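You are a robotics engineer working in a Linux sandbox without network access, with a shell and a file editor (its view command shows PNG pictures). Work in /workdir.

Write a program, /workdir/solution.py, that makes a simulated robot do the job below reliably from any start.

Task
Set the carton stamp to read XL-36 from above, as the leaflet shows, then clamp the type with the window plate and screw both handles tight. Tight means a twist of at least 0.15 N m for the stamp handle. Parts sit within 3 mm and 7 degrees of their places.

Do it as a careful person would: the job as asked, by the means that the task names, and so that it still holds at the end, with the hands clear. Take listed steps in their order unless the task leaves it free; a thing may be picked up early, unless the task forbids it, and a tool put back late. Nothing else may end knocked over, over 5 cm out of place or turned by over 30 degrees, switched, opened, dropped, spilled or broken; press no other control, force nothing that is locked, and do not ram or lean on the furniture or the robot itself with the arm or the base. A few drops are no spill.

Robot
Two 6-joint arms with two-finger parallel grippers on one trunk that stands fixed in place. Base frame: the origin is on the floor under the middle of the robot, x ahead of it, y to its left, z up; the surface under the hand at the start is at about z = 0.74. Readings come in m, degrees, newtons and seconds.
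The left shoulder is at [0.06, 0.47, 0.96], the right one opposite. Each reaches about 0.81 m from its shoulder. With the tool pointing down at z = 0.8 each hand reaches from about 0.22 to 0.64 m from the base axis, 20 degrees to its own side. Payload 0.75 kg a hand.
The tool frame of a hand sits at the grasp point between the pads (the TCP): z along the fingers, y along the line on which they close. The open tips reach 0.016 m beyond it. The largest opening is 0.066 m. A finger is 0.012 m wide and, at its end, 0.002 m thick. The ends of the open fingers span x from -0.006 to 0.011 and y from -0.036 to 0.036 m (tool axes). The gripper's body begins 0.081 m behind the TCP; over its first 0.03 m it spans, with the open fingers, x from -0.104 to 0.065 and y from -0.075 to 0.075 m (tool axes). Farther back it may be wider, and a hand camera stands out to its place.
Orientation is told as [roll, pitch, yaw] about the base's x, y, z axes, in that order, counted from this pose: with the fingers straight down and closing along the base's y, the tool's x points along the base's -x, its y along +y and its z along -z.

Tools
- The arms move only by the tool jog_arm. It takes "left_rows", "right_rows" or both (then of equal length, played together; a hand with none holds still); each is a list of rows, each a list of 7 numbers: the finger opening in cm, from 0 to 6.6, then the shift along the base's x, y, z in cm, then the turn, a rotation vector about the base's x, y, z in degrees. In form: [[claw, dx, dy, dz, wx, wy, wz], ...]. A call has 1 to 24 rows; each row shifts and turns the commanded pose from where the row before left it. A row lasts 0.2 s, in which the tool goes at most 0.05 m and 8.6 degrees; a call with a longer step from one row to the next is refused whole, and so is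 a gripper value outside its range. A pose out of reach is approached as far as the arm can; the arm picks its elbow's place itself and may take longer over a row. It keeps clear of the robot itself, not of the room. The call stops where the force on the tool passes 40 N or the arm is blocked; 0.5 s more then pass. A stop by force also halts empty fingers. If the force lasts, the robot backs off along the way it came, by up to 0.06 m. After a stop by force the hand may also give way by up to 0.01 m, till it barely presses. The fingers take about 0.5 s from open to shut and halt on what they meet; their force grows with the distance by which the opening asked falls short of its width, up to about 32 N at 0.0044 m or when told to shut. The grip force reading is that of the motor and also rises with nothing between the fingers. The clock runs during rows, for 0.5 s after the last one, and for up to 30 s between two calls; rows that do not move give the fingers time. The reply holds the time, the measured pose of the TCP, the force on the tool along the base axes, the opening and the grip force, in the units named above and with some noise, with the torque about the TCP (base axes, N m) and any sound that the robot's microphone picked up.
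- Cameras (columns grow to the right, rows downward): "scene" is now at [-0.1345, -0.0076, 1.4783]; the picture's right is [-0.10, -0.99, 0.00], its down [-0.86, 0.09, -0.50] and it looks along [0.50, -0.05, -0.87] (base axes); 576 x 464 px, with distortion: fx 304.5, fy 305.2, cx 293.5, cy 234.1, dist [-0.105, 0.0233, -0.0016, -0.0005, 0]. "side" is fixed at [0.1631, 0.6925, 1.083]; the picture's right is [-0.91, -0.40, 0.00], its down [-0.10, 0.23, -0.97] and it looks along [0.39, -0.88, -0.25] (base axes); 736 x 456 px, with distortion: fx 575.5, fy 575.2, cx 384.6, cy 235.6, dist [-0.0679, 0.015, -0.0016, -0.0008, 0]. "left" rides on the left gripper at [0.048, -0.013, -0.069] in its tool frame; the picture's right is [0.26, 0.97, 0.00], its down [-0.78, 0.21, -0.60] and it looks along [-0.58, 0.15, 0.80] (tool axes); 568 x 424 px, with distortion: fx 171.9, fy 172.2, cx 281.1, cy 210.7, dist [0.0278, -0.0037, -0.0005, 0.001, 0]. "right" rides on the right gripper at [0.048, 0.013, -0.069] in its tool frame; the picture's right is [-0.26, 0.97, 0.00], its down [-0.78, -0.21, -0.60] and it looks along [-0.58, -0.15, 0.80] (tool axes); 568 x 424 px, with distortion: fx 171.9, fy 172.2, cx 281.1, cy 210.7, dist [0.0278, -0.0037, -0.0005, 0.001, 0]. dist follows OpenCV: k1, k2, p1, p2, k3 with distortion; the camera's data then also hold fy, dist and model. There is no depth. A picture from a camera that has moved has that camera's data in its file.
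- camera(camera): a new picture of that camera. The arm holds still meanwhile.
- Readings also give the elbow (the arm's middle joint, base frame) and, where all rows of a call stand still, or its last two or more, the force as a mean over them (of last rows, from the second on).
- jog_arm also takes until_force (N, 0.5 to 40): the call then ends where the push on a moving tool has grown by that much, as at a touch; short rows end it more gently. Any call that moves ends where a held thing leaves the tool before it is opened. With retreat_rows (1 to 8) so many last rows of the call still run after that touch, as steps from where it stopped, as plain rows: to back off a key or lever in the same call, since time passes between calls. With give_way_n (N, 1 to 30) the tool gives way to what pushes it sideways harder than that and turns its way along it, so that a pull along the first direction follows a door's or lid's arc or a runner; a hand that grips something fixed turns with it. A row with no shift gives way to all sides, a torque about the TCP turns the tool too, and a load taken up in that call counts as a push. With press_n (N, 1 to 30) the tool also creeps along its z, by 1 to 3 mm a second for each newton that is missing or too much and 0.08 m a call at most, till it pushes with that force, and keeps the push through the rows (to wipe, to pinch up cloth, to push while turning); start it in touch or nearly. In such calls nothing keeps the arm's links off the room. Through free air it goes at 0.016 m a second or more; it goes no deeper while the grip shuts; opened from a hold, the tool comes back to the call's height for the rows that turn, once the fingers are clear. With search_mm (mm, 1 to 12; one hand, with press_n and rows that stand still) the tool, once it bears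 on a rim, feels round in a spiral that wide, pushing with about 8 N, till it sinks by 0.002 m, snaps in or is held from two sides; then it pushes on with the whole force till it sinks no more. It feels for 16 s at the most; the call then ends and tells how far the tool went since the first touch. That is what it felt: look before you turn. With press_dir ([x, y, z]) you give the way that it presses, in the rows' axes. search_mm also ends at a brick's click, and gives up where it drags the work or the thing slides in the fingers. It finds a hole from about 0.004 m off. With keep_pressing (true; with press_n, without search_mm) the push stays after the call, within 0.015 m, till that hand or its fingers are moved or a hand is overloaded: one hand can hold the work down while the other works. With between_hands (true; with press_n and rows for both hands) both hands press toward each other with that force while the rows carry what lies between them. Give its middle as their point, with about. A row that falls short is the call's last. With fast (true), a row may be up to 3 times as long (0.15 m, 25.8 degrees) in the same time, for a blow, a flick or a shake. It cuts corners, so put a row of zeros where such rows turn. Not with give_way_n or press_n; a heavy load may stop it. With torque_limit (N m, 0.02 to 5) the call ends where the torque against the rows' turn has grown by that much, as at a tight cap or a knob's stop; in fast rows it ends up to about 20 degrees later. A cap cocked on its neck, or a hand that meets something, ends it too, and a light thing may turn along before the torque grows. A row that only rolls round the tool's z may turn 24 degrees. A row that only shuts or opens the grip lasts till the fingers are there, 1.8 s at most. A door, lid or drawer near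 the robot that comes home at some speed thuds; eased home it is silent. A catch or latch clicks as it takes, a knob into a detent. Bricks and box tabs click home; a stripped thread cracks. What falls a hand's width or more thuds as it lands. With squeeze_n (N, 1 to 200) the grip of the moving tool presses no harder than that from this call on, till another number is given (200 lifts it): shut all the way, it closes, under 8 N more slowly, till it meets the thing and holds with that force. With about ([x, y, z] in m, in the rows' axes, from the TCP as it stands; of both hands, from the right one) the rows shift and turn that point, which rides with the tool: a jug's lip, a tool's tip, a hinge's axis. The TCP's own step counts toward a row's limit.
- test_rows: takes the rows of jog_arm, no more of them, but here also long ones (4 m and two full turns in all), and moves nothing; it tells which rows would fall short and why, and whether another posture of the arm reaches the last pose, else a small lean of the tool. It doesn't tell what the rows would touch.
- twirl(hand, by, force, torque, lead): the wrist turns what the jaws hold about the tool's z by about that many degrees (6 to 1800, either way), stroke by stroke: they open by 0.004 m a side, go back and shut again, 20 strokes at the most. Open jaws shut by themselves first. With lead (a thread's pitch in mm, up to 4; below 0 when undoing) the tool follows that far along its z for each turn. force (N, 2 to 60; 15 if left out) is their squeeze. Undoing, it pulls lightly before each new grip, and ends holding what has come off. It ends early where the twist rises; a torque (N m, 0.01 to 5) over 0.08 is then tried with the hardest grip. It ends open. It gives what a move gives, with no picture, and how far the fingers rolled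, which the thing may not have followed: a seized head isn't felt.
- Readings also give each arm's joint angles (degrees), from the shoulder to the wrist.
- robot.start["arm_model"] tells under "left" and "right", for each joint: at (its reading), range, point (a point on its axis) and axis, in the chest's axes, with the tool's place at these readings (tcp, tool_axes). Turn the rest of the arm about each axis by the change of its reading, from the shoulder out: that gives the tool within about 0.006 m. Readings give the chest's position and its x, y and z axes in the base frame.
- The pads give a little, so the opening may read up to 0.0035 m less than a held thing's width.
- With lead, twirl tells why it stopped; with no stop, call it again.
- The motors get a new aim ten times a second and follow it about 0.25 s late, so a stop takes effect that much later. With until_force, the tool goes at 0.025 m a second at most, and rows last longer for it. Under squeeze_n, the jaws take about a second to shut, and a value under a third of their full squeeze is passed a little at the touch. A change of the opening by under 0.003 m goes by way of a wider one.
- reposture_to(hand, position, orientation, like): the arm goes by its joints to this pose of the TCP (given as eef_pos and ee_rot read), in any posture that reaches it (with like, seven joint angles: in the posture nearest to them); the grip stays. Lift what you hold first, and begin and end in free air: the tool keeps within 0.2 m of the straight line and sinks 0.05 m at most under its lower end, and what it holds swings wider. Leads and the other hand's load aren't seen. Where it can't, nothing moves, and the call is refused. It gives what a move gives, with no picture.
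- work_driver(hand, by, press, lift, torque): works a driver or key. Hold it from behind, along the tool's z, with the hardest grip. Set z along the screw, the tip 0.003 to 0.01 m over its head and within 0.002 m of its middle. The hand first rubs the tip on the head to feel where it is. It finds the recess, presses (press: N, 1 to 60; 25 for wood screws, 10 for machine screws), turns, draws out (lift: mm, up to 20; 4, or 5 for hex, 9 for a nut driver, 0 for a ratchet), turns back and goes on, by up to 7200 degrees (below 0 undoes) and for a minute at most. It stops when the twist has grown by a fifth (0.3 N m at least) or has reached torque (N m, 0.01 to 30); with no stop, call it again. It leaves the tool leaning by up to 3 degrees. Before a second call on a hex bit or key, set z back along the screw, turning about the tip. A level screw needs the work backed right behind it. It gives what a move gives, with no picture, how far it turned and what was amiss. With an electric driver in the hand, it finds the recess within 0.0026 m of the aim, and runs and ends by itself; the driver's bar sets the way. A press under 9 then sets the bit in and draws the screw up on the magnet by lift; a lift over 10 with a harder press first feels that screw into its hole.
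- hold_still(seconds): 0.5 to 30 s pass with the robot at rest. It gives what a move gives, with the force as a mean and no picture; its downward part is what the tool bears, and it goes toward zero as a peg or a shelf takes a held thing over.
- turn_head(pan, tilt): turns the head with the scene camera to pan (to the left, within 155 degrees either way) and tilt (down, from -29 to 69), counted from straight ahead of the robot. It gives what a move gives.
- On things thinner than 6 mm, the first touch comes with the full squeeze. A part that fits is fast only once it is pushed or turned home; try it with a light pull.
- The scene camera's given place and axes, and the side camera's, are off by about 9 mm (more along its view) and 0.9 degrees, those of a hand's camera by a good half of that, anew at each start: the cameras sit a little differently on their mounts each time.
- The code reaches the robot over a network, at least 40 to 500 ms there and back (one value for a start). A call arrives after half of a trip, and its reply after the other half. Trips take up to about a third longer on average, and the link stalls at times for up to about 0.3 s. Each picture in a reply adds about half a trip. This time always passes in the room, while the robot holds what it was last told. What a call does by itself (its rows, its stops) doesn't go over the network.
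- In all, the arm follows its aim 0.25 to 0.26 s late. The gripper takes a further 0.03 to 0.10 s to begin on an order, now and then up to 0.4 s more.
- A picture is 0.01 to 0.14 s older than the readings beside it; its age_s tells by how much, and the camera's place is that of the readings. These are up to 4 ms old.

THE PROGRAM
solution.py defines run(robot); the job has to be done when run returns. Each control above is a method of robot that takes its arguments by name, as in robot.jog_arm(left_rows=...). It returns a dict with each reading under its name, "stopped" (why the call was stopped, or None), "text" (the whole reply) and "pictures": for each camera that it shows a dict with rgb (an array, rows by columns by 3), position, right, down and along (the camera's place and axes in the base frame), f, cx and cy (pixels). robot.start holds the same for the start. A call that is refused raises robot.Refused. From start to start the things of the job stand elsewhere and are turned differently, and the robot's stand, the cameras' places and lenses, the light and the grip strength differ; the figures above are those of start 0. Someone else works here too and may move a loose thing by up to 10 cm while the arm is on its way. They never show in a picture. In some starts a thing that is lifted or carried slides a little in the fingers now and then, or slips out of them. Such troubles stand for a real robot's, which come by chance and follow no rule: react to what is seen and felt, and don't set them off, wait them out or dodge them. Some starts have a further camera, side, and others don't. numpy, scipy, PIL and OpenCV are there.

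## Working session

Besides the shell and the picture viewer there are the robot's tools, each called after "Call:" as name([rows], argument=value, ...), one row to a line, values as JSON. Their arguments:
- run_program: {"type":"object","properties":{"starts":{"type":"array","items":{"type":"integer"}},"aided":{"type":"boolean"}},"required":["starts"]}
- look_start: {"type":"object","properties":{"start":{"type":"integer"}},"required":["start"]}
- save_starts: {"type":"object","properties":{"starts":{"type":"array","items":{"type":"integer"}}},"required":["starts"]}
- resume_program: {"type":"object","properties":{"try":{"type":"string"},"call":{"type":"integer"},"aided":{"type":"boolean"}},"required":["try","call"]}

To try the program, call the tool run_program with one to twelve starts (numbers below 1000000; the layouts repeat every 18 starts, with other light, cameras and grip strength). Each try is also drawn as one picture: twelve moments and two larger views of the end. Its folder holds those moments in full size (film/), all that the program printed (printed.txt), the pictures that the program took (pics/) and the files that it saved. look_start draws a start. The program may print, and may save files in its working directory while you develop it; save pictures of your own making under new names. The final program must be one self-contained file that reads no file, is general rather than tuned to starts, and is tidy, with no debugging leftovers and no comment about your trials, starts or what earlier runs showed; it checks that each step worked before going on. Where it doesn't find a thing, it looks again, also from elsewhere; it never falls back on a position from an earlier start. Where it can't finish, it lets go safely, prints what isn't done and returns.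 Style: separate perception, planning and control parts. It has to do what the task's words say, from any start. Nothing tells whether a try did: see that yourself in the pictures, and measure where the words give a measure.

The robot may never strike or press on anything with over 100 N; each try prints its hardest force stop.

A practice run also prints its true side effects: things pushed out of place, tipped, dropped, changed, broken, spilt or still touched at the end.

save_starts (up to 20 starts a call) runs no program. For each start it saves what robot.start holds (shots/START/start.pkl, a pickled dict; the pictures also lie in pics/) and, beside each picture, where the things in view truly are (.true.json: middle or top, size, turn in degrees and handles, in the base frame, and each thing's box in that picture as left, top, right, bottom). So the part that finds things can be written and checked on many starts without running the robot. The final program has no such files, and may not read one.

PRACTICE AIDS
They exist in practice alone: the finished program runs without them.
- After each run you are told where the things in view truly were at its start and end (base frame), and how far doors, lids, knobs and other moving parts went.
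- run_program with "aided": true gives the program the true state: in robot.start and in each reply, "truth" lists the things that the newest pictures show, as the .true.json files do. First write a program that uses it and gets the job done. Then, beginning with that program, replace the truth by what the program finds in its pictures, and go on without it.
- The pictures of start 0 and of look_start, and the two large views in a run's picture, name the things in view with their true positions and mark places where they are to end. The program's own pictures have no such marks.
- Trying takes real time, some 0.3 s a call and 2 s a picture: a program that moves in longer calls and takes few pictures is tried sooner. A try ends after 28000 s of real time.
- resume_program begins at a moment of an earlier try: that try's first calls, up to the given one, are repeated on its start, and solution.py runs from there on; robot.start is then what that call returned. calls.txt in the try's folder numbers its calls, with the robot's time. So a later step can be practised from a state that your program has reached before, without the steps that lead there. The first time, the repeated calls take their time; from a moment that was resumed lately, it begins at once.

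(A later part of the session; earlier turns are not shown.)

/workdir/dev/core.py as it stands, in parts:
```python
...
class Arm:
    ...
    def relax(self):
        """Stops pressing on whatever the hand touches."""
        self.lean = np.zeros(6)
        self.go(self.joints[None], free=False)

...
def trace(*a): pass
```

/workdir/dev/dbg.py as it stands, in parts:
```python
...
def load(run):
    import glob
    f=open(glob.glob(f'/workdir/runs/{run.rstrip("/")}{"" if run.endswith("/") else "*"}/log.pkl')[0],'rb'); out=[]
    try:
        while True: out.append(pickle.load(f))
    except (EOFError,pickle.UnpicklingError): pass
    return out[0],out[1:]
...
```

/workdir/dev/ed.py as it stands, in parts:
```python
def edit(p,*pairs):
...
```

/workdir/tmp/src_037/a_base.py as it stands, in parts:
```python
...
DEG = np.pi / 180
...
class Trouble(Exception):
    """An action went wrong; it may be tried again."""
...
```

```bash
cd /workdir; grep -v " look " runs/038_start328/trace.txt | grep -B14 -A22 "sticks" | cut -c1-120; echo; grep -v " look " runs/038_start329/trace.txt | grep -B42 -A22 "does not go in" | cut -c1-120
```

```text
   4     5 inject plan {'3': 1, 'plate': 0}
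  10    13 calibrated left 3 [ 0.   0.1 -0.5 -0.2  0.  -4. ] [ 7.1 -4.5 -1.6]
  17    34 calibrated right 3 [-0.2  0.  -0.4  1.6  1.   2.7] [-3.4  4.  10. ]
  17    34 step setting the type X
  19    50 move X right True [ -99.  -241.3   15.9] True [ 0.  36.3  0. ]
  23    60 at grasp [ 1.   0.7  0.5  0.2 -0.1  0.1]
  24    62 gripped 30.8 32.0
  27    70 held X 0.97/118 0.97/118 [-0.  -0.2  0.8 -0.3 -0.9 -0.1] False
  29    72 held X 0.92/113 0.92/113 [-0.1 -0.1  1.  -0.1 -1.2 -0. ] False
  35    82 aligned [ 0.9  0.2  1.5 -0.2  0.1  0.1]
  36    84 lowered [ 0.8  1.1 -4.   0.3 -0.2 -0.1]
  37    84 held X 0.94/116 0.94/116 [-0.1 -0.1  1.1 -0.2 -0.8 -0.1] False
  37    84 foot -3.9
  39    89 slid [ 1.5  1.3 13.   0.7  0.1 -0.1]
  39    89 mishap the X sticks in the slot
  42    94 held X 1.00/123 1.00/123 [-0.2  0.   1.  -0.4 -1.1 -0.1] False
  44    99 set down [-0.2  0.8 -0.3  0.2 -0.   0. ]
  48   105 move X left True [-70.4 -14.4  15.6] True [ 0.  36.3  0. ]
  54   121 at grasp [ 0.7 -0.2  1.1 -0.3  0.   0.1]
  55   122 gripped 30.8 32.0
  58   126 held X 1.00/99 1.00/99 [-0.4  0.6  0.6  0.1  0.5  0.2] False
  60   129 held X 0.95/93 0.95/93 [-0.6  0.7  1.   0.2  0.9  0.1] False
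  60   129 aligned [-0.2 -0.5  1.  -0.6  0.2 -0.1]
  61   132 lowered [ 0.3 -3.  -2.7 -0.2 -0.4 -0.2]
  62   132 held X 0.93/91 0.93/91 [-0.6  0.7  0.9  0.2  1.3  0.1] False
  62   132 foot -2.5
  64   136 slid [-0.6 -0.8 -0.5 -0.3 -0.4 -0.2]
  67   140 seated X 0.95/83 [-0.1 -0.6 -0.2 -0.   0.1 -0.4]
  67   140 step setting the type L
  70   147 move L right False [-100.3  -61.5   15.7] True [-70. -15.   0.]
  76   158 at grasp [ 0.4  0.5  0.5 -0.   0.1 -0.2]
  77   160 gripped 17.2 18.0
  80   166 held L 0.79/41 0.79/41 [-2.  -0.  -0.5  0.2 -0.5  0.1] False
  82   171 set down [ 1.2 -0.7 -0.4 -0.2 -0.2  0. ]
  84   174 move L right True [-68.9 -15.6  16. ] True [ 0.  16.1  0. ]
  88   182 move L right True [-69.6 -15.8  15.8] True [ 0.  16.1  0. ]
  93   192 at grasp [-0.4 -0.9  0.  -0.5  0.1 -0.3]

   0     0 step finding the stamp
   4     4 inject plan {'6': 1, 'plate': 2}
  10    12 calibrated left 3 [-0.5  0.1 -0.5  2.4 -1.3 -3.6] [ 4.3  1.7 -0.5]
  17    33 calibrated right 3 [-0.  -0.1 -0.4  2.8  3.3  5.2] [-0.9 -7.5  0.7]
  17    33 step setting the type X
  19    44 move X right True [-93.3 -92.4  15.8] True [ 0.  36.3  0. ]
  25    58 at grasp [-0.3 -0.5  0.1 -0.3  0.1 -0.1]
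  26    60 gripped 30.8 32.0
  30    70 held X 0.96/109 0.96/109 [-0.5 -0.2  0.6  0.1  0.5 -0.3] False
  32    72 held X 0.93/105 0.93/105 [-0.6 -0.2  0.6  0.1 -0.9 -0.3] False
  34    75 aligned [-0.  -0.6 -1.1  0.6  0.8  0.3]
  35    77 lowered [ 3.2  0.1 -0.5  0.2 -0.4 -0.2]
  36    77 held X 0.95/107 0.95/107 [-0.7 -0.2  0.5  0.3 -0.8 -0.2] False
  36    77 foot -0.3
  39    82 aligned [ 0.2 -0.4  0.1 -0.3 -0.4  0.2]
  40    85 lowered [-0.1  2.9 -0.9  0.4 -0.2 -0. ]
  41    85 held X 0.92/104 0.92/104 [-0.6 -0.2  0.4  0.2 -0.8 -0.2] False
  41    85 foot -0.5
  43    88 aligned [-0.4 -0.2  0.9 -0.3 -0.6 -0.4]
  44    90 lowered [ 3.1  3.3  0.8  0.7 -0.3 -0.2]
  45    90 held X 0.95/108 0.95/108 [-0.7 -0.2  0.6  0.2 -0.8 -0.2] False
  45    90 foot 1.3
  49    96 aligned [-0.3 -0.5 -0.  -0.  -0.2  0. ]
  50    98 lowered [ 2.5 -0.  -0.8  0.3 -0.3 -0.3]
  51    98 held X 0.93/105 0.93/105 [-0.6 -0.2  0.5  0.3 -0.7 -0.1] False
  51    98 foot -0.2
  57   108 aligned [-0.1 -0.6 -1.7  0.1 -0.2 -0.5]
  58   110 lowered [ 0.9  3.  -0.6  0.6 -0.4  0.3]
  59   110 held X 0.94/106 0.94/106 [-0.7 -0.2  0.6  0.2 -0.9 -0.2] False
  59   110 foot -0.5
  62   115 aligned [ 0.5 -0.6 -0.3  0.2 -0.  -0.1]
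  63   117 lowered [-1.2  1.1 -0.4  0.2 -0.4 -0.2]
  64   117 held X 0.96/108 0.96/108 [-0.7 -0.1  0.6  0.1 -0.8 -0.2] False
  64   117 foot -0.2
  66   120 aligned [-0.5 -1.  -1.6 -0.3 -1.1 -0.8]
  67   122 lowered [ 4.2  1.8  2.8  0.3 -0.4  0.2]
  68   122 held X 0.96/108 0.96/108 [-0.7 -0.2  0.4  0.3 -0.9 -0.1] False
  68   122 foot 3.2
  69   124 mishap the X does not go in
  72   128 held X 0.97/110 0.97/110 [-0.8 -0.2  0.7  0.3  0.2  0. ] False
  74   133 set down [ 0.8  0.9  0.3  0.1 -0.2 -0.2]
  78   139 move X left True [-69.1  30.3  15.8] True [ 0.  36.3  0. ]
  84   154 at grasp [-0.9 -0.5 -0.2  0.  -0.1 -0.3]
  85   156 gripped 31.1 32.0
  88   160 held X 1.00/105 1.00/105 [ 0.1  0.   0.2  0.7  0.  -0.6] False
  90   162 held X 0.98/102 0.98/102 [ 0.   0.1  0.3  0.7  0.1 -0.6] False
  93   167 aligned [-0.4 -0.   0.7  0.4  0.2 -0.3]
  94   169 lowered [ 0.1  0.7 -5.8 -0.1 -0.1  0.1]
  95   169 held X 0.96/101 0.96/101 [ 0.2  0.   0.   0.7  0.1 -0.5] False
  95   169 foot -5.5
  97   173 slid [ 0.3  0.2  3.2 -0.2 -0.5  0. ]
 100   176 seated X 0.99/84 [-0.2 -0.1  0.   0.  -0.   0.1]
 100   176 step setting the type L
 102   179 move L left False [-50.  261.7   4.9] True [-70.  30.   0.]
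 107   190 at grasp [-0.5  1.1  0.   0.3 -0.1  0. ]
 108   192 gripped 30.8 32.0
 111   197 held L 0.98/80 0.98/80 [-0.9 -0.6  1.   0.1  0.1  0.1] False
 113   202 set down [ 0.7 -0.1 -0.9 -0.1 -0.  -0.3]
 115   205 move L right True [-69.3  29.9  16. ] True [ 0.  16.1  0. ]
 120   216 move L right True [-69.7  29.9  15.9] True [ 0.  16.1  0. ]
 125   224 at grasp [-0.6  1.  -0.5  0.8  0.5  0.2]
```

```bash
cd /workdir; grep -v " look \| seated " runs/038_start321/trace.txt | grep -B6 -A14 "stopped in row" | cut -c1-220
```

```text
  92   215 at grasp [-0.6 -0.9 -0.7 -0.3  0.4  0. ]
  93   216 gripped 30.8 32.0
  96   220 INJECTED - [ -44.9 -292.1   43.2]
  96   220 mishap the right arm stopped: (emulated slip)
 114   279 frame 0.29/9 0.96/24 [ 4.2  0.8 -0. ]
 114   279 move - right False [ -49.3 -266.    -4.7] False [-54.3 -63.3   6.4]
 122   304 mishap the right arm stopped: stopped in row 4 (right hand): the force on the tool passed its limit at 45 N (the readings are from after the stop); the commanded pose is now the measured one
 124   308 move - right False [ -49.3 -266.    -4.7] False [-54.3 -63.3   6.4]
 130   321 at grasp [ 0.3  0.1  0.3  0.2 -0.2  0.2]
 131   322 gripped 39.5 32.0
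 131   322 mishap the fingers missed the -
 136   334 frame 0.25/8 0.96/23 [4.4 0.8 0.4]
 143   361 frame 0.84/276 0.83/275 [-0.1  0.2 -0. ]
 145   368 frame 0.80/41 0.96/49 [ 0.5  0.6 -0. ]
 156   388 frame 0.53/16 1.00/31 [9.8 1.9 0.7]
 156   388 move - right False [ -36.  -269.9   -4.6] False [-54.7 -64.7   6.4]
 164   413 at grasp [ 1.5  0.6 -2.2 -0.7  0.8  0.4]
 165   414 gripped 31.2 32.0
 168   419 held - 0.98/40 0.98/40 [-3.8  0.4 -0.3  0.7 -0.3 -1.9] False
 170   428 set down [-1.2 -0.3 -0.3 -0.1  0.3  0.2]
 174   433 move - right False [-70.1 -58.8   6.2] False [-70. -60.   0.]
```

```bash
cd /workdir; cat > tmp/q.py <<'E'
import sys; sys.path.insert(0,'/workdir/dev')
from dbg import *
def dump(run,rng,name,h='right'):
    st,log=load(run); log=[l for l in log if 'refused' not in l[2]]
    for i in rng:
        n,k,r=log[i-1]
        tr=[(t['centre'],t['yaw'],t['tilt']) for t in r.get('truth') or [] if name in t['name'] or 'frame' in t['name']]
        print(i,n[:3],len(k.get(h+'_rows',[])),r.get(h+'_eef_pos',''),r.get(h+'_ft_force',''),np.delete(r[h+'_joint angles'],2) if h+'_joint angles' in r else '',tr if tr else '')
dump('038_start329/',range(32,69),'letter x')
dump('038_start328/',range(34,41),'letter x')
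dump('038_start321/',range(117,124),'dash')
E
python tmp/q.py | cut -c1-190
```

```text
32 cam 0    [([0.52, 0.012, 0.79], 90.0, 1), ([0.52, -0.02, 0.775], -90.0, 0)]
33 jog 4 [0.5151, 0.0073, 0.7984] [-8.2, -6.4, -0.1] [ 39.3  60.4  47.9  31.8  50.6 107. ] [([0.518, 0.012, 0.785], 90.0, 1), ([0.52, -0.02, 0.775], -90.0, 0)]
34 jog 4 [0.5173, 0.0067, 0.8007] [-5.6, -4.5, 0.4] [ 38.8  60.4  47.9  33.5  50.6 105.7] [([0.52, 0.012, 0.788], 90.0, 2), ([0.52, -0.02, 0.775], -90.0, 0)]
35 jog 7 [0.5197, 0.0078, 0.7988] [-4.2, -4.2, 2.1] [ 39.1  60.5  47.9  32.4  49.4 106.2] [([0.523, 0.012, 0.786], 90.0, 1), ([0.52, -0.02, 0.775], -90.0, 0)]
36 cam 0    [([0.523, 0.013, 0.786], 90.0, 1), ([0.52, -0.02, 0.775], -90.0, 0)]
37 jog 6 [0.5181, 0.0072, 0.8046] [17.0, 13.2, -6.2] [ 39.2  59.6  48.5  32.1  49.8 106.7] [([0.521, 0.012, 0.791], 90.0, 1), ([0.52, -0.02, 0.775], -90.0, 0)]
38 jog 4 [0.5162, 0.0094, 0.8027] [15.6, 12.1, -5.3] [ 39.4  59.6  48.8  32.1  49.2 106.7] [([0.52, 0.014, 0.79], 90.0, 1), ([0.52, -0.02, 0.775], -90.0, 0)]
39 jog 4 [0.5153, 0.0078, 0.8025] [17.3, 13.7, -5.0] [ 39.5  59.3  49.3  31.7  49.2 106.5] [([0.519, 0.012, 0.789], 90.0, 1), ([0.52, -0.02, 0.775], -90.0, 0)]
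40 jog 8 [0.5163, 0.0107, 0.7983] [-2.0, -1.2, 1.3] [ 39.5  60.3  48.5  32.6  48.8 106.1] [([0.52, 0.015, 0.785], 90.0, 1), ([0.52, -0.02, 0.775], -90.0, 0)]
41 cam 0    [([0.52, 0.015, 0.785], 90.0, 1), ([0.52, -0.02, 0.775], -90.0, 0)]
42 jog 6 [0.5137, 0.0083, 0.8029] [18.9, 15.0, -6.5] [ 39.5  59.4  49.   31.9  49.9 106.7] [([0.517, 0.013, 0.79], 90.0, 1), ([0.52, -0.02, 0.775], -90.0, 0)]
43 jog 4 [0.5172, 0.008, 0.8036] [7.8, 5.7, -3.6] [ 39.5  59.3  49.1  31.3  49.  107.2] [([0.521, 0.012, 0.79], 90.0, 1), ([0.52, -0.02, 0.775], -90.0, 0)]
44 jog 8 [0.5196, 0.0108, 0.8001] [-13.3, -10.7, 1.7] [ 39.2  60.7  47.4  32.6  49.3 106.3] [([0.523, 0.015, 0.787], 90.0, 1), ([0.52, -0.02, 0.775], -90.0, 0)]
45 cam 0    [([0.523, 0.015, 0.787], 90.0, 1), ([0.52, -0.02, 0.775], -90.0, 0)]
46 jog 5 [0.5187, 0.0094, 0.8047] [8.0, 7.0, -6.0] [ 39.2  60.   47.7  32.2  50.  106.9] [([0.522, 0.014, 0.792], 90.0, 1), ([0.52, -0.02, 0.775], -90.0, 0)]
47 jog 4 [0.5173, 0.0067, 0.8028] [16.4, 13.3, -5.4] [ 39.2  59.3  49.3  32.   49.1 106.2] [([0.521, 0.011, 0.79], 90.0, 1), ([0.52, -0.02, 0.775], -90.0, 0)]
48 jog 4 [0.5149, 0.0062, 0.8013] [17.1, 13.2, -6.4] [ 39.2  59.3  49.7  32.5  49.3 106.3] [([0.518, 0.011, 0.788], 90.0, 1), ([0.52, -0.02, 0.775], -90.0, 0)]
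49 jog 4 [0.5162, 0.006, 0.8024] [4.0, 3.1, -5.0] [ 39.2  59.2  49.6  32.2  49.2 106.1] [([0.52, 0.011, 0.789], 90.0, 1), ([0.52, -0.02, 0.775], -90.0, 0)]
50 jog 8 [0.5189, 0.0076, 0.7986] [-8.7, -6.3, 1.6] [ 39.2  60.2  48.5  32.5  49.  106.1] [([0.522, 0.012, 0.786], 90.0, 1), ([0.52, -0.02, 0.775], -90.0, 0)]
51 cam 0    [([0.522, 0.012, 0.786], 90.0, 1), ([0.52, -0.02, 0.775], -90.0, 0)]
52 jog 6 [0.5177, 0.0067, 0.803] [8.6, 6.0, -4.6] [ 39.2  59.7  48.5  31.9  49.9 106.7] [([0.521, 0.011, 0.79], 90.0, 1), ([0.52, -0.02, 0.775], -90.0, 0)]
53 jog 4 [0.5168, 0.0089, 0.8049] [2.2, 1.0, -3.1] [ 39.4  59.6  48.3  31.8  49.9 106.9] [([0.52, 0.013, 0.792], 90.0, 1), ([0.52, -0.02, 0.775], -90.0, 0)]
54 jog 4 [0.5176, 0.01, 0.8044] [14.8, 12.2, -4.3] [ 39.4  59.7  48.5  32.2  49.2 106.2] [([0.521, 0.014, 0.791], 90.0, 1), ([0.52, -0.02, 0.775], -90.0, 0)]
55 jog 4 [0.5178, 0.0086, 0.8032] [6.9, 5.9, -3.9] [ 39.4  59.6  48.7  31.7  49.1 107. ] [([0.521, 0.013, 0.79], 90.0, 1), ([0.52, -0.02, 0.775], -90.0, 0)]
56 jog 4 [0.5144, 0.0083, 0.7998] [9.6, 7.1, -5.0] [ 39.4  59.6  49.3  32.4  49.1 106.2] [([0.518, 0.013, 0.787], 90.0, 1), ([0.52, -0.02, 0.775], -90.0, 0)]
57 jog 4 [0.5163, 0.0084, 0.8006] [8.8, 6.5, -3.9] [ 39.4  59.5  49.3  32.1  48.7 106.7] [([0.52, 0.013, 0.787], 89.0, 1), ([0.52, -0.02, 0.775], -90.0, 0)]
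58 jog 7 [0.5173, 0.0104, 0.7985] [-13.6, -10.8, 2.6] [ 39.4  60.4  48.2  32.7  49.  105.6] [([0.521, 0.015, 0.786], 90.0, 1), ([0.52, -0.02, 0.775], -90.0, 0)]
59 cam 0    [([0.521, 0.015, 0.786], 90.0, 1), ([0.52, -0.02, 0.775], -90.0, 0)]
60 jog 6 [0.5162, 0.0097, 0.803] [17.5, 14.3, -6.1] [ 39.3  60.   48.1  32.3  50.  106.5] [([0.519, 0.014, 0.79], 90.0, 1), ([0.52, -0.02, 0.775], -90.0, 0)]
61 jog 4 [0.5147, 0.0079, 0.8032] [16.6, 13.4, -4.9] [ 39.3  59.2  49.6  32.5  49.3 105.9] [([0.518, 0.012, 0.79], 90.0, 1), ([0.52, -0.02, 0.775], -90.0, 0)]
62 jog 4 [0.5146, 0.0069, 0.802] [4.7, 3.6, -5.2] [ 39.3  59.1  50.   32.7  49.  105.9] [([0.518, 0.012, 0.789], 90.0, 1), ([0.52, -0.02, 0.775], -90.0, 0)]
63 jog 8 [0.5152, 0.0086, 0.799] [-10.5, -8.5, 2.1] [ 39.4  59.5  49.8  32.6  48.3 105.9] [([0.519, 0.013, 0.786], 90.0, 1), ([0.52, -0.02, 0.775], -90.0, 0)]
64 cam 0    [([0.519, 0.013, 0.786], 90.0, 1), ([0.52, -0.02, 0.775], -90.0, 0)]
65 jog 6 [0.5139, 0.0083, 0.8031] [11.1, 8.3, -5.7] [ 39.4  59.2  49.6  32.5  49.3 106.6] [([0.517, 0.013, 0.79], 90.0, 1), ([0.52, -0.02, 0.775], -90.0, 0)]
66 jog 4 [0.5179, 0.007, 0.8011] [18.1, 14.1, -5.9] [ 39.4  59.2  49.9  31.5  48.  106.8] [([0.522, 0.011, 0.788], 89.0, 1), ([0.52, -0.02, 0.775], -90.0, 0)]
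67 jog 8 [0.5207, 0.0095, 0.802] [-14.8, -12.7, 3.5] [ 39.1  60.9  46.5  32.1  50.3 106.5] [([0.524, 0.014, 0.789], 90.0, 1), ([0.52, -0.02, 0.775], -90.0, 0)]
68 cam 0    [([0.524, 0.014, 0.789], 90.0, 1), ([0.52, -0.02, 0.775], -90.0, 0)]
34 jog 4 [0.5166, 0.0007, 0.801] [8.9, 5.7, -1.2] [ 38.1  61.   46.1  33.4  54.2 109.1] [([0.518, 0.012, 0.785], 90.0, 1), ([0.52, -0.02, 0.775], -90.0, 0)]
35 jog 4 [0.5192, 0.0013, 0.806] [-8.2, -6.5, 1.2] [ 38.1  61.1  45.   32.6  54.8 109.8] [([0.521, 0.013, 0.79], 90.0, 1), ([0.52, -0.02, 0.775], -90.0, 0)]
36 jog 9 [0.5188, 0.0019, 0.7974] [2.6, 0.6, 1.5] [ 38.1  61.4  46.2  33.6  53.1 108.5] [([0.521, 0.013, 0.782], 90.0, 2), ([0.52, -0.02, 0.775], -90.0, 0)]
37 cam 0    [([0.521, 0.013, 0.782], 90.0, 2), ([0.52, -0.02, 0.775], -90.0, 0)]
38 jog 7 [0.5187, 0.0048, 0.7973] [-17.0, -13.7, 8.7] [ 38.3  61.5  46.3  34.   52.2 108.1] [([0.521, 0.016, 0.782], 90.0, 2), ([0.52, -0.02, 0.775], -90.0, 0)]
39 jog 9 [0.5197, 0.006, 0.7967] [-22.8, -21.1, 14.4] [ 38.3  62.8  43.6  33.3  54.2 109.6] [([0.521, 0.017, 0.782], 90.0, 0), ([0.52, -0.02, 0.775], -90.0, 0)]
40 jog 8 [0.5213, 0.0068, 0.8492] [21.5, 16.3, -3.6] [ 38.3  58.7  41.4  30.9  59.2 113.6] [([0.523, 0.018, 0.834], 90.0, 0), ([0.52, -0.02, 0.775], -90.0, 0)]
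117 cam 0    [([0.465, -0.285, 0.751], -114.0, 82), ([0.52, -0.02, 0.775], -90.0, 0)]
118 jog 9 [0.4709, -0.283, 0.7695] [-4.6, -1.9, 8.9] [ 23.4  36.5  94.5   3.1  49.5 -71.7] [([0.466, -0.286, 0.752], -139.0, 91), ([0.52, -0.02, 0.775], -90.0, 0)]
119 jog 6 [0.4728, -0.2827, 0.769] [-3.9, -3.2, 24.2] [ 23.2  36.5  94.6   3.6  48.7 -71.9] [([0.467, -0.286, 0.752], -142.0, 92), ([0.52, -0.02, 0.775], -90.0, 0)]
120 jog 4 [0.474, -0.2826, 0.7691] [-9.2, -4.9, 30.0] [ 23.1  36.5  94.6   3.9  48.4 -72.1] [([0.468, -0.286, 0.753], -143.0, 92), ([0.52, -0.02, 0.775], -90.0, 0)]
121 jog 4 [0.4747, -0.2823, 0.7689] [-11.4, -6.5, 34.4] [ 23.2  36.5  94.6   3.4  48.2 -71.7] [([0.469, -0.285, 0.753], -143.0, 92), ([0.52, -0.02, 0.775], -90.0, 0)]
122 jog 4 [0.4756, -0.2817, 0.7698] [-2.5, -1.3, 4.9] [ 23.2  36.4  94.6   3.5  48.  -72. ] [([0.471, -0.285, 0.753], -140.0, 91), ([0.52, -0.02, 0.775], -90.0, 0)]
123 jog 1 [0.4757, -0.2817, 0.7699] [-2.2, -0.2, 2.0] [ 23.2  36.4  94.6   3.5  48.  -72.1] [([0.467, -0.285, 0.753], -137.0, 90), ([0.52, -0.02, 0.775], -90.0, 0)]
```

```bash
cd /workdir; cat > tmp/q.py <<'E'
import sys,glob; sys.path.insert(0,'/workdir/dev')
from dbg import *
import collections
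H=collections.Counter(); out=[]
for d in sorted(glob.glob('runs/03[578]_*')):
    run=d.split('/')[1]; st,log=load(run+'/'); log=[l for l in log if 'refused' not in l[2]]
    T={}
    for l in open(d+'/trace.txt'):
        w=l.split()
        if len(w)>2 and w[0].isdigit(): T.setdefault(int(w[0]),' '.join(w[2:4]))
    for i,(n,k,r) in enumerate(log):
        if n=='jog_arm':
            h='left' if 'left_rows' in k else 'right'; f=r[h+'_ft_force']; H[int(f[2]//3*3)]+=1
            if f[2]>15: out.append((f[2],run[4:],i+1,f,r[h+'_joint angles'][3],next((T[j] for j in range(i+1,i+9) if j in T),'')))
print(sorted(H.items()))
for o in sorted(out)[::-1][:40]: print(*o)
E
python tmp/q.py
```

```text
[(-12, 1), (-9, 59), (-6, 1777), (-3, 2978), (0, 9659), (3, 1299), (6, 141), (9, 18), (12, 3), (21, 1), (24, 1), (30, 1), (33, 1)]
34.4 start321 121 [-11.4, -6.5, 34.4] 94.6 mishap the
30.0 start321 120 [-9.2, -4.9, 30.0] 94.6 mishap the
24.2 start321 119 [-3.9, -3.2, 24.2] 94.6 mishap the
22.8 start321 160 [-11.4, -6.3, 22.8] 97.9 at grasp
```

```bash
cd /workdir; cat > tmp/e.py <<'E'
import sys; sys.path.insert(0,'/workdir/dev')
from ed import edit
edit('g_control',
('''    ROLL_STIFFNESS = 0.15 / DEG
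''','''    ROLL_STIFFNESS = 0.15 / DEG
    SURE_TOUCH = 18
'''),
('''        self.opening = reply[f"{self.name}_width"]
''','''        self.opening, self.upward_force = reply[f"{self.name}_width"], reply[f"{self.name}_ft_force"][2]
'''),
('''        if free:
            self.bias = np.clip(''','''        if free and self.upward_force > self.SURE_TOUCH:
            self.relax()
            raise Trouble(f"the {self.name} hand has come down on something")
        if free:
            self.bias = np.clip('''))
E
python tmp/e.py; cat src/a_base.py; sed -n 1,124p src/b_models.py
```

```text
"""Sets the carton stamp to XL-36, lays the window plate on it and screws both handles tight.

Lengths are in metres and angles in radians. Poses are 4x4 matrices, in the board frame unless
said otherwise: its origin lies on the board under the middle of the stamp frame, x points away
from the robot, y to the left and z up.
"""
import itertools
from functools import partial
from operator import itemgetter
from typing import NamedTuple

import cv2
import numpy as np
from scipy.spatial import ConvexHull
from scipy.spatial.transform import Rotation

MM = 1e-3
DEG = np.pi / 180
X, Y, Z = np.eye(3)
NO_POINTS, NO_SOLIDS = np.zeros((0, 3)), np.zeros((0, 12, 4))
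SCORE = itemgetter(0)


class Trouble(Exception):
    """An action went wrong; it may be tried again."""


class Lost(Exception):
    """Something cannot be found, although all places have been searched."""


# ======================================================================================
# Geometry
# ======================================================================================

def unit(vectors):
    return vectors / (np.linalg.norm(vectors, axis=-1, keepdims=True) + 1e-12)


def wrap(angle):
    return (angle + np.pi) % (2 * np.pi) - np.pi


def shift(vector):
    """Pure translation, for one vector or many."""
    vector = np.asarray(vector, float)
    pose = np.tile(np.eye(4), vector.shape[:-1] + (1, 1))
    pose[..., :3, 3] = vector
    return pose


def spin(axis, angle):
    """Pure rotation about a unit axis, for one angle or many."""
    angle = np.asarray(angle, float)[..., None, None]
    cross = np.zeros((4, 4))
    cross[:3, :3] = [[0, -axis[2], axis[1]], [axis[2], 0, -axis[0]], [-axis[1], axis[0], 0]]
    return np.eye(4) + np.sin(angle) * cross + (1 - np.cos(angle)) * (cross @ cross)


def invert(pose):
    result = np.zeros_like(pose)
    result[..., :3, :3] = np.swapaxes(pose[..., :3, :3], -1, -2)
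    result[..., :3, 3] = -(result[..., :3, :3] @ pose[..., :3, 3:])[..., 0]
    result[..., 3, 3] = 1
    return result


def turn_of(pose):
    """The rotation of a pose alone."""
    return shift(-pose[:3, 3]) @ pose


def levelled(pose):
    """The pose with its yaw and its place in the plane z = 0 alone."""
    return shift(pose[:3, 3] * (1, 1, 0)) @ spin(Z, np.arctan2(pose[1, 0], pose[0, 0]))


def carry(pose, points):
    """The points, taken along by one pose or by each of many."""
    if pose.ndim == 2:
        return points @ pose[:3, :3].T + pose[:3, 3]
    return points @ np.swapaxes(pose[..., :3, :3], -1, -2) + pose[..., None, :3, 3]


def nudge(pose, step, pivot=None):
    """The pose, shifted by step[:3] and turned by step[3:] about a pivot or its own origin."""
    pivot = pose[:3, 3] if pivot is None else pivot
    motion = np.eye(4)
    motion[:3, :3] = cv2.Rodrigues(np.array(step[3:], float))[0]
    motion[:3, 3] = pivot + step[:3] - motion[:3, :3] @ pivot
    return motion @ pose


def gap(goal, pose, pivot=None):
    """The step for which nudge() takes the pose to the goal."""
    pivot = pose[:3, 3] if pivot is None else pivot
    motion = goal @ invert(pose)
    return np.r_[carry(motion, pivot) - pivot, Rotation.from_matrix(motion[:3, :3]).as_rotvec()]


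def spreads(position, angle):
    """Six spreads from one or three in millimetres and one or three in degrees."""
    return np.r_[np.ones(3) * position * MM, np.ones(3) * angle * DEG]


def box(xs, ys, zs):
    """Corners of a box whose bounds are given in millimetres."""
    return np.array(list(itertools.product(xs, ys, zs)), float) * MM


def post(rings, sides=8):
    """Corners of an upright post with these (radius, height) rings, given in millimetres."""
    return np.array([(radius * np.cos(angle), radius * np.sin(angle), height) for radius, height in rings
                     for angle in np.arange(sides) * 2 * np.pi / sides]) * MM


def upright(axis):
    """The shortest rotation that points an axis straight up."""
    axis = unit(np.array(axis, float))
    return spin(unit(np.cross(axis, Z) + 1e-6 * X), np.arccos(axis[2]))


def solids_of(pieces):
    """The bounding planes of convex pieces, twelve to a piece."""
    faces = [np.unique(ConvexHull(piece).equations.round(7), axis=0) for piece in pieces]
    return np.array([np.resize(planes, (12, 4)) for planes in faces])


def skin_of(pieces, spacing):
    """Points spread over the faces of convex pieces, one to a cell of the given size."""
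    points = list(pieces)
    for piece in pieces:
        for triangle in piece[ConvexHull(piece).simplices]:
            count = int(np.linalg.norm(triangle - np.roll(triangle, 1, 0), axis=1).max() / spacing) + 1
            shares = [(a, b, count - a - b) for a in range(count + 1) for b in range(count + 1 - a)]
            points.append(np.array(shares) / count @ triangle)
    points = np.vstack(points)
    kept = np.unique(np.round(points / spacing), axis=0, return_index=True)[1]
    return np.unique(np.vstack(list(pieces) + [points[kept]]), axis=0)


def distances(solids, points):
    """A lower bound of each point's distance from each solid; negative inside."""
    heights = points @ solids[..., :3].reshape(-1, 3).T + solids[..., 3].ravel()
    return heights.reshape(points.shape[:-1] + solids.shape[:2]).max(-1)


def screened(solids, eye, points, reach=1.0):
    """Whether a solid lies on the line of sight from the eye to each point."""
    if not len(solids) or not len(points):
        return np.zeros(len(points), bool)
    at_eye = (solids[..., :3] @ eye + solids[..., 3] + 0.3 * MM).astype(np.float32)
    slopes = (points - eye) @ solids[..., :3].reshape(-1, 3).T + 1e-12
    slopes = slopes.astype(np.float32).reshape((len(points),) + solids.shape[:2])
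    crossings = -at_eye / slopes
    enter = np.where(slopes < 0, crossings, 0).max(-1)
    leave = np.where(slopes > 0, crossings, reach).min(-1)
    return (enter < np.minimum(leave, reach)).any(-1)


def placed(solids, pose, margin=0.0):
    """The solids in a pose, grown by a margin."""
    return solids @ invert(pose) - (0, 0, 0, margin)
# ======================================================================================
# Models: the arms, the board and the parts
# ======================================================================================

TABLE_HEIGHT = 0.74
BOARD_THICKNESS = 11 * MM
BOARD_X, BOARD_Y = (-140, 180), (-245, 245)
FRAME_TOP, SLOT_LENGTH = 18 * MM, 94.5 * MM
TYPE_TOP = 32 * MM
PLATE_TOP = 37 * MM
STUD_TOP, STUD_Y = 49 * MM, 70 * MM
THREAD_START, THREAD_PITCH = 43 * MM, 1 * MM
BULB_HEIGHT, BULB_RADIUS = 33 * MM, 16 * MM
WIDEST_OPENING = 66 * MM
HALO = 2.5 * MM
EMPTY_SOCKETS = [(-65, 205, 20.3), (15, 205, 18), (95, 205, 19), (-65, -140, 12.7), (-65, -205, 22)]
SPARE_TYPES = [(-65, 140, 16.8), (15, 140, 23.4), (95, 140, 25)]


class Chain:
    """One arm's nominal kinematics, from its shoulder to the tool."""

    UPPER = np.array([0.05955, 0, 0.3])
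    FOREARM, WRIST = 0.3, 0.19974
    LEAST_BEND = 11.5 * DEG
    MASSES = [(1, 0.79, (0.043, 0, 0.216)), (2, 0.32, (0, 0, 0.105)), (3, 0.41, (0, 0, 0.252)),
              (4, 0.115, (0, 0, 0.047)), (5, 0.42, (-0.034, 0, 0.095)), (5, 0.17, (0, 0, 0.15))]

    def __init__(self, sign):
        self.sign = sign
        self.axes = [sign * Z, Y, Y, sign * Z, Y, sign * Z]
        self.links = shift([0 * Z, 0 * Z, self.UPPER, 0 * Z, self.FOREARM * Z, 0 * Z])

    def frames(self, joints):
        """The frame of each joint and, last, that of the tool."""
        frames, frame = [], np.eye(4)
        for link, axis, angle in zip(self.links, self.axes, np.moveaxis(joints, -1, 0)):
            frame = frame @ link @ spin(axis, angle)
            frames.append(frame)
        return frames + [frame @ shift(self.WRIST * Z)]

    def tool(self, joints):
        return self.frames(joints)[-1]

    def joints(self, tool):
        """Joint angles with the elbow up and never quite straight; the wrist may fall short."""
        wrist = tool[..., :3, 3] - self.WRIST * tool[..., :3, 2]
        upper, crook = np.linalg.norm(self.UPPER), np.arctan2(self.UPPER[0], self.UPPER[2])
        cosine = ((wrist ** 2).sum(-1) - upper ** 2 - self.FOREARM ** 2) / (2 * upper * self.FOREARM)
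        bend = np.arccos(np.clip(cosine, -1, np.cos(self.LEAST_BEND)))
        waist = np.arctan2(wrist[..., 1], wrist[..., 0])
        lean = (np.arctan2(np.hypot(wrist[..., 0], wrist[..., 1]), wrist[..., 2])
                - np.arctan2(self.FOREARM * np.sin(bend), upper + self.FOREARM * np.cos(bend)))
        rest = spin(Y, -lean - bend) @ spin(Z, -waist) @ tool
        return np.stack([self.sign * waist, lean - crook, bend + crook,
                         self.sign * np.arctan2(rest[..., 1, 2], rest[..., 0, 2]),
                         np.arccos(np.clip(rest[..., 2, 2], -1, 1)),
                         self.sign * np.arctan2(rest[..., 2, 1], -rest[..., 2, 0])], -1)

    def jacobian(self, joints, point, base=np.eye(4)):
        """How each joint shifts a point of the tool and turns the tool."""
        frames = base @ np.array(self.frames(joints))
        axes = np.array([frame[:3, :3] @ axis for frame, axis in zip(frames, self.axes)])
        return np.c_[np.cross(axes, carry(frames[-1], point) - frames[:6, :3, 3]), axes].T

    def loads(self, joints):
        """The torque of the arm's own weight on each joint."""
        frames = self.frames(joints)
        torques = np.zeros(np.shape(joints))
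        for link, mass, centre in self.MASSES:
            place = frames[link][..., :3, :3] @ np.array(centre) + frames[link][..., :3, 3]
            for joint in range(link + 1):
                axis = frames[joint][..., :3, :3] @ self.axes[joint]
                lever = place - frames[joint][..., :3, 3]
                torques[..., joint] -= 9.81 * mass * (axis[..., 0] * lever[..., 1]
                                                      - axis[..., 1] * lever[..., 0])
        return torques


class Outline:
    """Points on the edges of a thing, with the step to the next one and the brighter side."""

    def __init__(self, points, steps, brighter=None):
        self.points, self.steps = points, steps
        self.brighter = np.zeros_like(points) if brighter is None else brighter

    @classmethod
    def along(cls, segments, spacing, brighter=None):
        points, steps, owners = [], [], []
        for index, (start, end) in enumerate(np.array(segments, float)):
            count = max(1, round(np.linalg.norm(end - start) / spacing))
            points.extend(start + np.outer(np.arange(count) + 0.5, end - start) / count)
            steps.extend([(end - start) / count] * count)
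            owners.extend([index] * count)
        return cls(np.array(points), np.array(steps),
                   None if brighter is None else np.array(brighter)[owners])

    def __getitem__(self, chosen):
        return Outline(self.points[chosen], self.steps[chosen], self.brighter[chosen])

    def carried(self, pose):
        return Outline(carry(pose, self.points), self.steps @ pose[:3, :3].T, self.brighter @ pose[:3, :3].T)

    def __add__(self, other):
        return Outline(np.vstack([self.points, other.points]), np.vstack([self.steps, other.steps]),
                       np.vstack([self.brighter, other.brighter]))


def ring(xs, ys, z):
    """The four sides of a level rectangle, given in millimetres."""
    corners = box(xs, ys, [z])[[0, 1, 3, 2]]
    return list(zip(corners, np.roll(corners, 1, axis=0)))


def walls(outer_x, outer_y, inner_x, inner_y, zs):
    """The four boxes that make a rectangular rim."""
    return [box((outer_x[0], inner_x[0]), outer_y, zs), box((inner_x[1], outer_x[1]), outer_y, zs),
            box(outer_x, (outer_y[0], inner_y[0]), zs), box(outer_x, (inner_y[1], outer_y[1]), zs)]


def both(half, middle=0):
    return middle - half, middle + half
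```

```bash
cd /workdir; sed -n '176,330p;380,460p' src/b_models.py
```

```text
class Frame:
    """The blue frame of the stamp, with its slot and its two studs. It stands loose on the board."""

    OUTER, SLOT = (both(27), both(90)), (both(10.5), both(47.2))

    def __init__(self):
        self.pieces = (walls(*self.OUTER, *self.SLOT, (0, 18))
                       + [post([(3.2, 18), (3.2, 49)]) + y * Y for y in both(STUD_Y)])
        self.solids = self.bulk = solids_of(self.pieces)
        self.mouth = box(*self.SLOT, [18])
        self.edges, self.faces = prism_edges(self.OUTER[0], [(90, 2), (90, 18), (-90, 18), (-90, 2)], 3 * MM)
        self.slot_edges = rim_edges(ring(*self.SLOT, 18), 1, 3 * MM)

    def outline(self, eye):
        return silhouette(self.edges, self.faces, eye) + self.slot_edges

    @classmethod
    def covers(cls, points):
        """Whether each point, given in the frame's own axes, is over its blue top."""
        outer, slot = ((abs(points[..., :2]) < np.array(sides)[:, 1] * MM).all(-1)
                       for sides in (cls.OUTER, cls.SLOT))
        return outer & ~slot


class Board:
    """The board with everything that is fixed to it."""

    def __init__(self):
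        rests = [((85, 155), both(5, y)) for y in (-17, -123)]
        rims = [(both(15, x), both(width / 2 + 5, y), both(11, x), both(width / 2 + 1, y))
                for x, y, width in EMPTY_SOCKETS + SPARE_TYPES]
        spares = [box(both(half, x), both(width / 2, y), zs)
                  for x, y, width in SPARE_TYPES for half, zs in ((10, (0, 18)), (16, (18, 32)))]
        sides = [np.vstack([side, np.array(side) - BOARD_THICKNESS * Z]) for side in ring(BOARD_X, BOARD_Y, 0)]
        leaflet = np.vstack([box((192, 420), both(255), [-11]), box((322, 420), both(255), [270])])
        self.rests = [box(*rest, (0, 10)) for rest in rests]
        self.lookalikes = spares + [leaflet]
        self.wooden = sides + [box(*rim[:2], (0, 8.3)) for rim in rims] + self.rests
        self.solids = self.bulk = solids_of([box(BOARD_X, BOARD_Y, (-30, 0))] + self.rests + spares
                                            + [piece for rim in rims for piece in walls(*rim, (0, 8.3))])
        self.surroundings = solids_of([leaflet, box(both(900), both(900), (-90, -11))])
        wooden = ([side for rest in rests for side in ring(*rest, 10)]
                  + [side for rim in rims for side in ring(*rim[2:], 8.3) + ring(*rim[:2], 8.3)])
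        self.edges = Outline.along(wooden, 5 * MM) + rim_edges(ring(BOARD_X, BOARD_Y, 0), -1, 5 * MM)

    def outline(self, eye):
        return self.edges

    @staticmethod
    def covers(points, margin=0.0):
        x, y = points[..., 0], points[..., 1]
        return ((x > BOARD_X[0] * MM - margin) & (x < BOARD_X[1] * MM + margin)
                & (abs(y) < BOARD_Y[1] * MM + margin))

    @staticmethod
    def near(points):
        """Whether each point is over the part of the table on which loose things may lie."""
        return (points[..., 0] > -0.33) & (points[..., 0] < 0.26) & (abs(points[..., 1]) < 0.55)

    @classmethod
    def ground(cls, points):
        """The height of the board or of the table under each point."""
        return np.where(cls.covers(points), 0.0, -BOARD_THICKNESS)


class Unglared:
    """A shape without the top of its outline when seen at a glancing angle, at which glare may hide it.

    With a girth under 1 it is slimmer, as a blurred picture shows it against a bright ground.
    """

    def __init__(self, shape, girth=1.0):
        self.shape, self.solids, self.top, self.girth = shape, shape.solids, shape.corners[:, 2].max(), girth

    def outline(self, eye):
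        outline = self.shape.outline(eye).carried(np.diag([self.girth, self.girth, 1, 1]))
        glancing = -0.1 < unit(eye - self.top * Z)[2] < 0.5
        return outline[outline.points[:, 2] < 0.9 * self.top] if glancing else outline


class Assembly:
    """Some (shape, pose) members, taken as one thing; its riders only hide parts of it."""

    def __init__(self, members, riders=()):
        self.members = members
        self.solids = np.concatenate([placed(shape.solids, pose) for shape, pose in members]
                                     + [placed(shape.solids, pose, HALO) for shape, pose in riders])

    def outline(self, eye):
        first, *others = [shape.outline(carry(invert(pose), eye)).carried(pose) for shape, pose in self.members]
        return sum(others, first)


class Landmarks(Assembly):
    """The board together with the frame in a given pose on it."""

    def __init__(self, frame):
        super().__init__([(BOARD, np.eye(4)), (FRAME, frame)])
        self.frame = frame

    def support(self, points):
        """The height of the ground, the frame or the plate's rests under each point."""
        heights = np.where(FRAME.covers(carry(invert(self.frame), points)), FRAME_TOP, BOARD.ground(points))
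        for rest in BOARD.rests:
            over = ((points[..., :2] > rest[0, :2]) & (points[..., :2] < rest[-1, :2])).all(-1)
            heights = np.where(over, rest[-1, 2], heights)
        return heights

    def colour_chart(self):
        """Points on and round the board, and how warm the colour at each of them is."""
        around = np.mgrid[-0.2:0.19:0.014, -0.31:0.31:0.014, 0:1].reshape(3, -1).T
        around = around[(abs(carry(invert(self.frame), around)[:, :2]) > (0.045, 0.11)).any(1)]
        close = np.mgrid[-0.045:0.046:0.006, -0.108:0.11:0.006, 0.017:1].reshape(3, -1).T
        return (np.vstack([around, carry(self.frame, close)]),
                np.r_[BOARD.covers(around), np.where(FRAME.covers(close), -2.0, 1.0)])


class Grip(NamedTuple):
    """A closing axis, the point between the pads and how far the fingertips pass that point."""

    axis: np.ndarray
    point: np.ndarray
    width: float
    overreach: float
    weakness: float = 0.0


class Shape:
    """A kind of loose part, in its own frame: z is up and 0 at its foot when it is in its place.

    Its ups are the directions that may point up when it rests on level ground, its leanings those
    when it does not. Its berth is the oval of free ground that it needs to be set down.
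    """

    strokes = ()

    def __init__(self, name, colour, pieces, ups, leanings, grips, turns):
        self.name, self.colour, self.pieces, self.grips, self.turns = name, colour, pieces, grips, turns
        self.corners = np.vstack(pieces)
        self.centre = (self.corners.min(0) + self.corners.max(0)) / 2
        self.solids = self.bulk = solids_of([piece[::len(piece) // 16 or 1] for piece in pieces])
        self.skin = skin_of(pieces, 6 * MM)
        self.berth = np.linalg.norm(self.corners - self.centre, axis=1).max() + 14 * MM
        self.rests = [self.resting(upright(up), np.zeros(3)) for up in ups]
        self.leanings = [upright(up) @ shift(-self.centre) for up in leanings]
        self.yaws = [np.arange(0, 360 / len(turns) if up is Z else 360, 12) * DEG for up in ups]

    def resting(self, turn, spot):
        """The pose with this turn that has its middle over the spot and its lowest point level with it."""
        middle, lowest = carry(turn, self.centre), carry(turn, self.corners)[:, 2].min()
        return shift(spot - (middle[0], middle[1], lowest)) @ turn


        normals = unit(np.diff(corners, axis=0)[:, ::-1] * (1, -1))
        self.flanks = np.array([(start + way * unit(end - start), normal)
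                                for start, end, normal in zip(corners[1:-2], corners[2:], normals[1:])
                                for way in np.arange(0.75 * MM, np.linalg.norm(end - start), 1.5 * MM)])
        self.creases = np.array(list(zip(corners[1:-1], normals, normals[1:])))

    def outline(self, eye):
        def turned(profile, angles):
            return np.stack([profile[..., 0] * np.cos(angles), profile[..., 0] * np.sin(angles),
                             profile[..., 1] + 0 * angles], -1)

        angles = np.arange(48)[:, None] * 7.5 * DEG
        points, below, above = (turned(self.creases[:, part], angles).reshape(-1, 3) for part in range(3))
        creases = silhouette(Outline(points, np.cross(Z, points) * 7.5 * DEG), np.stack([below, above], 1), eye)
        places, normals = self.flanks[:, 0], self.flanks[:, 1]
        cosine = (((places - (0, eye[2])) * normals).sum(1) / (normals[:, 0] * np.hypot(*eye[:2]) + 1e-9))
        places, normals, half = places[abs(cosine) < 1], normals[abs(cosine) < 1], np.arccos(cosine[abs(cosine) < 1])
        angles = np.arctan2(eye[1], eye[0]) + np.array([half, -half])
        flanks = [turned(part, angles).reshape(-1, 3) for part in (places, normals[:, ::-1] * (-1.5 * MM, 1.5 * MM))]
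        return creases + Outline(*flanks)


class Plate(Shape):
    """The window plate, with a hole for a stud at either end."""

    def __init__(self):
        outer, window = (both(21), both(85)), (both(11.8), both(47.15))
        grips = [Grip(Y, np.array([x, y, z]) * MM, 37.8 * MM, 2.5 * MM, weakness) for y in both(66.1)
                 for x, z, weakness in ((0, 2.5, 0), (0, 5, 0.5), (0, 6, 3), (-5, 6, 3), (5, 6, 3))]
        grips += [Grip(X, np.array([0, y, z]) * MM, 42 * MM, 2.5 * MM, weakness + (y != 0))
                  for z, weakness in ((2.5, 0), (6, 3)) for y in (0,) + both(55)]
        grips += [Grip(Z, np.array([x, y, 2.5]) * MM, 5 * MM, 2 * MM, 3)
                  for x in both(15) for y in both(57) + both(78)]
        leanings = [(np.sin(roll), pitch, np.cos(roll))
                    for roll in np.arange(0, 85, 14) * DEG for pitch in (-0.2, 0, 0.2)]
        super().__init__("plate", "grey", walls(*outer, *window, (0, 5)), [Z], leanings, grips, (0, np.pi))
        self.berth = np.array([50, 110, 0]) * MM
        self.seen_pieces = self.pieces
        holes = [post([(3.7, 5)], 12) + y * Y for y in both(STUD_Y)]
        self.edges = Outline.along([side for rim in (outer, window) for z in (0, 5) for side in ring(*rim, z)]
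                                   + [side for hole in holes for side in zip(hole, np.roll(hole, 1, 0))], 2 * MM)

    def outline(self, eye):
        return self.edges


def prism_edges(xs, profile, spacing):
    """The edges of a prism along x, and the normals of the two faces at each of their points.

    Its profile is a counterclockwise list of (y, z); all measures are in millimetres.
    """
    ends = [np.array([(x, y, z) for y, z in profile]) * MM for x in xs]
    normals = unit(np.cross(np.roll(ends[0], -1, 0) - ends[0], X))
    sides = list(zip(*ends)) + [side for end in ends for side in zip(end, np.roll(end, -1, 0))]
    faces = list(zip(normals, np.roll(normals, 1, 0))) + [(normal, cap) for cap in (-X, X) for normal in normals]
    counts = [len(Outline.along([side], spacing).points) for side in sides]
    return Outline.along(sides, spacing), np.repeat(faces, counts, 0)


def silhouette(edges, faces, eye):
    """Those edges at which one face is turned to the eye and the other away."""
    return edges[np.einsum("pfi,pi->pf", faces, eye - edges.points).prod(1) < 0]


ROOM = solids_of([box((-400, 192), both(900), (600, 847))]
                 + [box((0, 1200), both(100, y), (600, 1600)) for y in both(740)])
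BOARD, FRAME, PLATE, HANDLE = Board(), Frame(), Plate(), Handle()
TYPES = [
    Type("X", 22, [(-7, 8, 7, -8), (-7, -8, 7, 8)], (0, np.pi)),
    Type("L", 18, [(-4.1, 8.1, -4.1, -7.9, 5, -7.9)]),
    Type("-", 12.7, [(-1.8, 0, 1.8, 0)], (0, np.pi)),
    Type("3", 18.9, [(-4.7, 5.4, -2.9, 7.3, 0, 8.1, 2.9, 7.3, 4.6, 4.8, 4, 2, 1.9, 0.5, -0.3, 0.2),
                     (-0.3, 0.2, 2.5, -0.2, 4.7, -2, 5.1, -4.5, 3.5, -7.1, 0, -8.1, -3.3, -7.2, -5.2, -5.2)]),
    Type("6", 20.3, [(3.9, 7.9, 1, 8, -2.4, 6.8, -5, 3.5, -6.2, -1, -6.1, -4, -4, -7, 0, -8, 4, -7, 6.2, -3.5,
                      5.2, 0, 2, 1.9, -1.5, 2, -4.7, 0.3, -6.1, -2.5)]),
]
SPARES = [
    Type("2", 16.8, [(-4.2, 4.2, -2.8, 7, 0, 8, 2.8, 7, 4.1, 3.8, 2.8, 0.2, -4.2, -8, 4.3, -8)]),
    Type("4", 23.4, [(3.8, -8.1, 3.8, 8.1, -7.5, -3.2, 7.5, -3.2)]),
    Type("M", 25, [(-8.7, -8, -8.7, 8, 0, -2.2, 8.7, 8, 8.7, -8)]),
]
```

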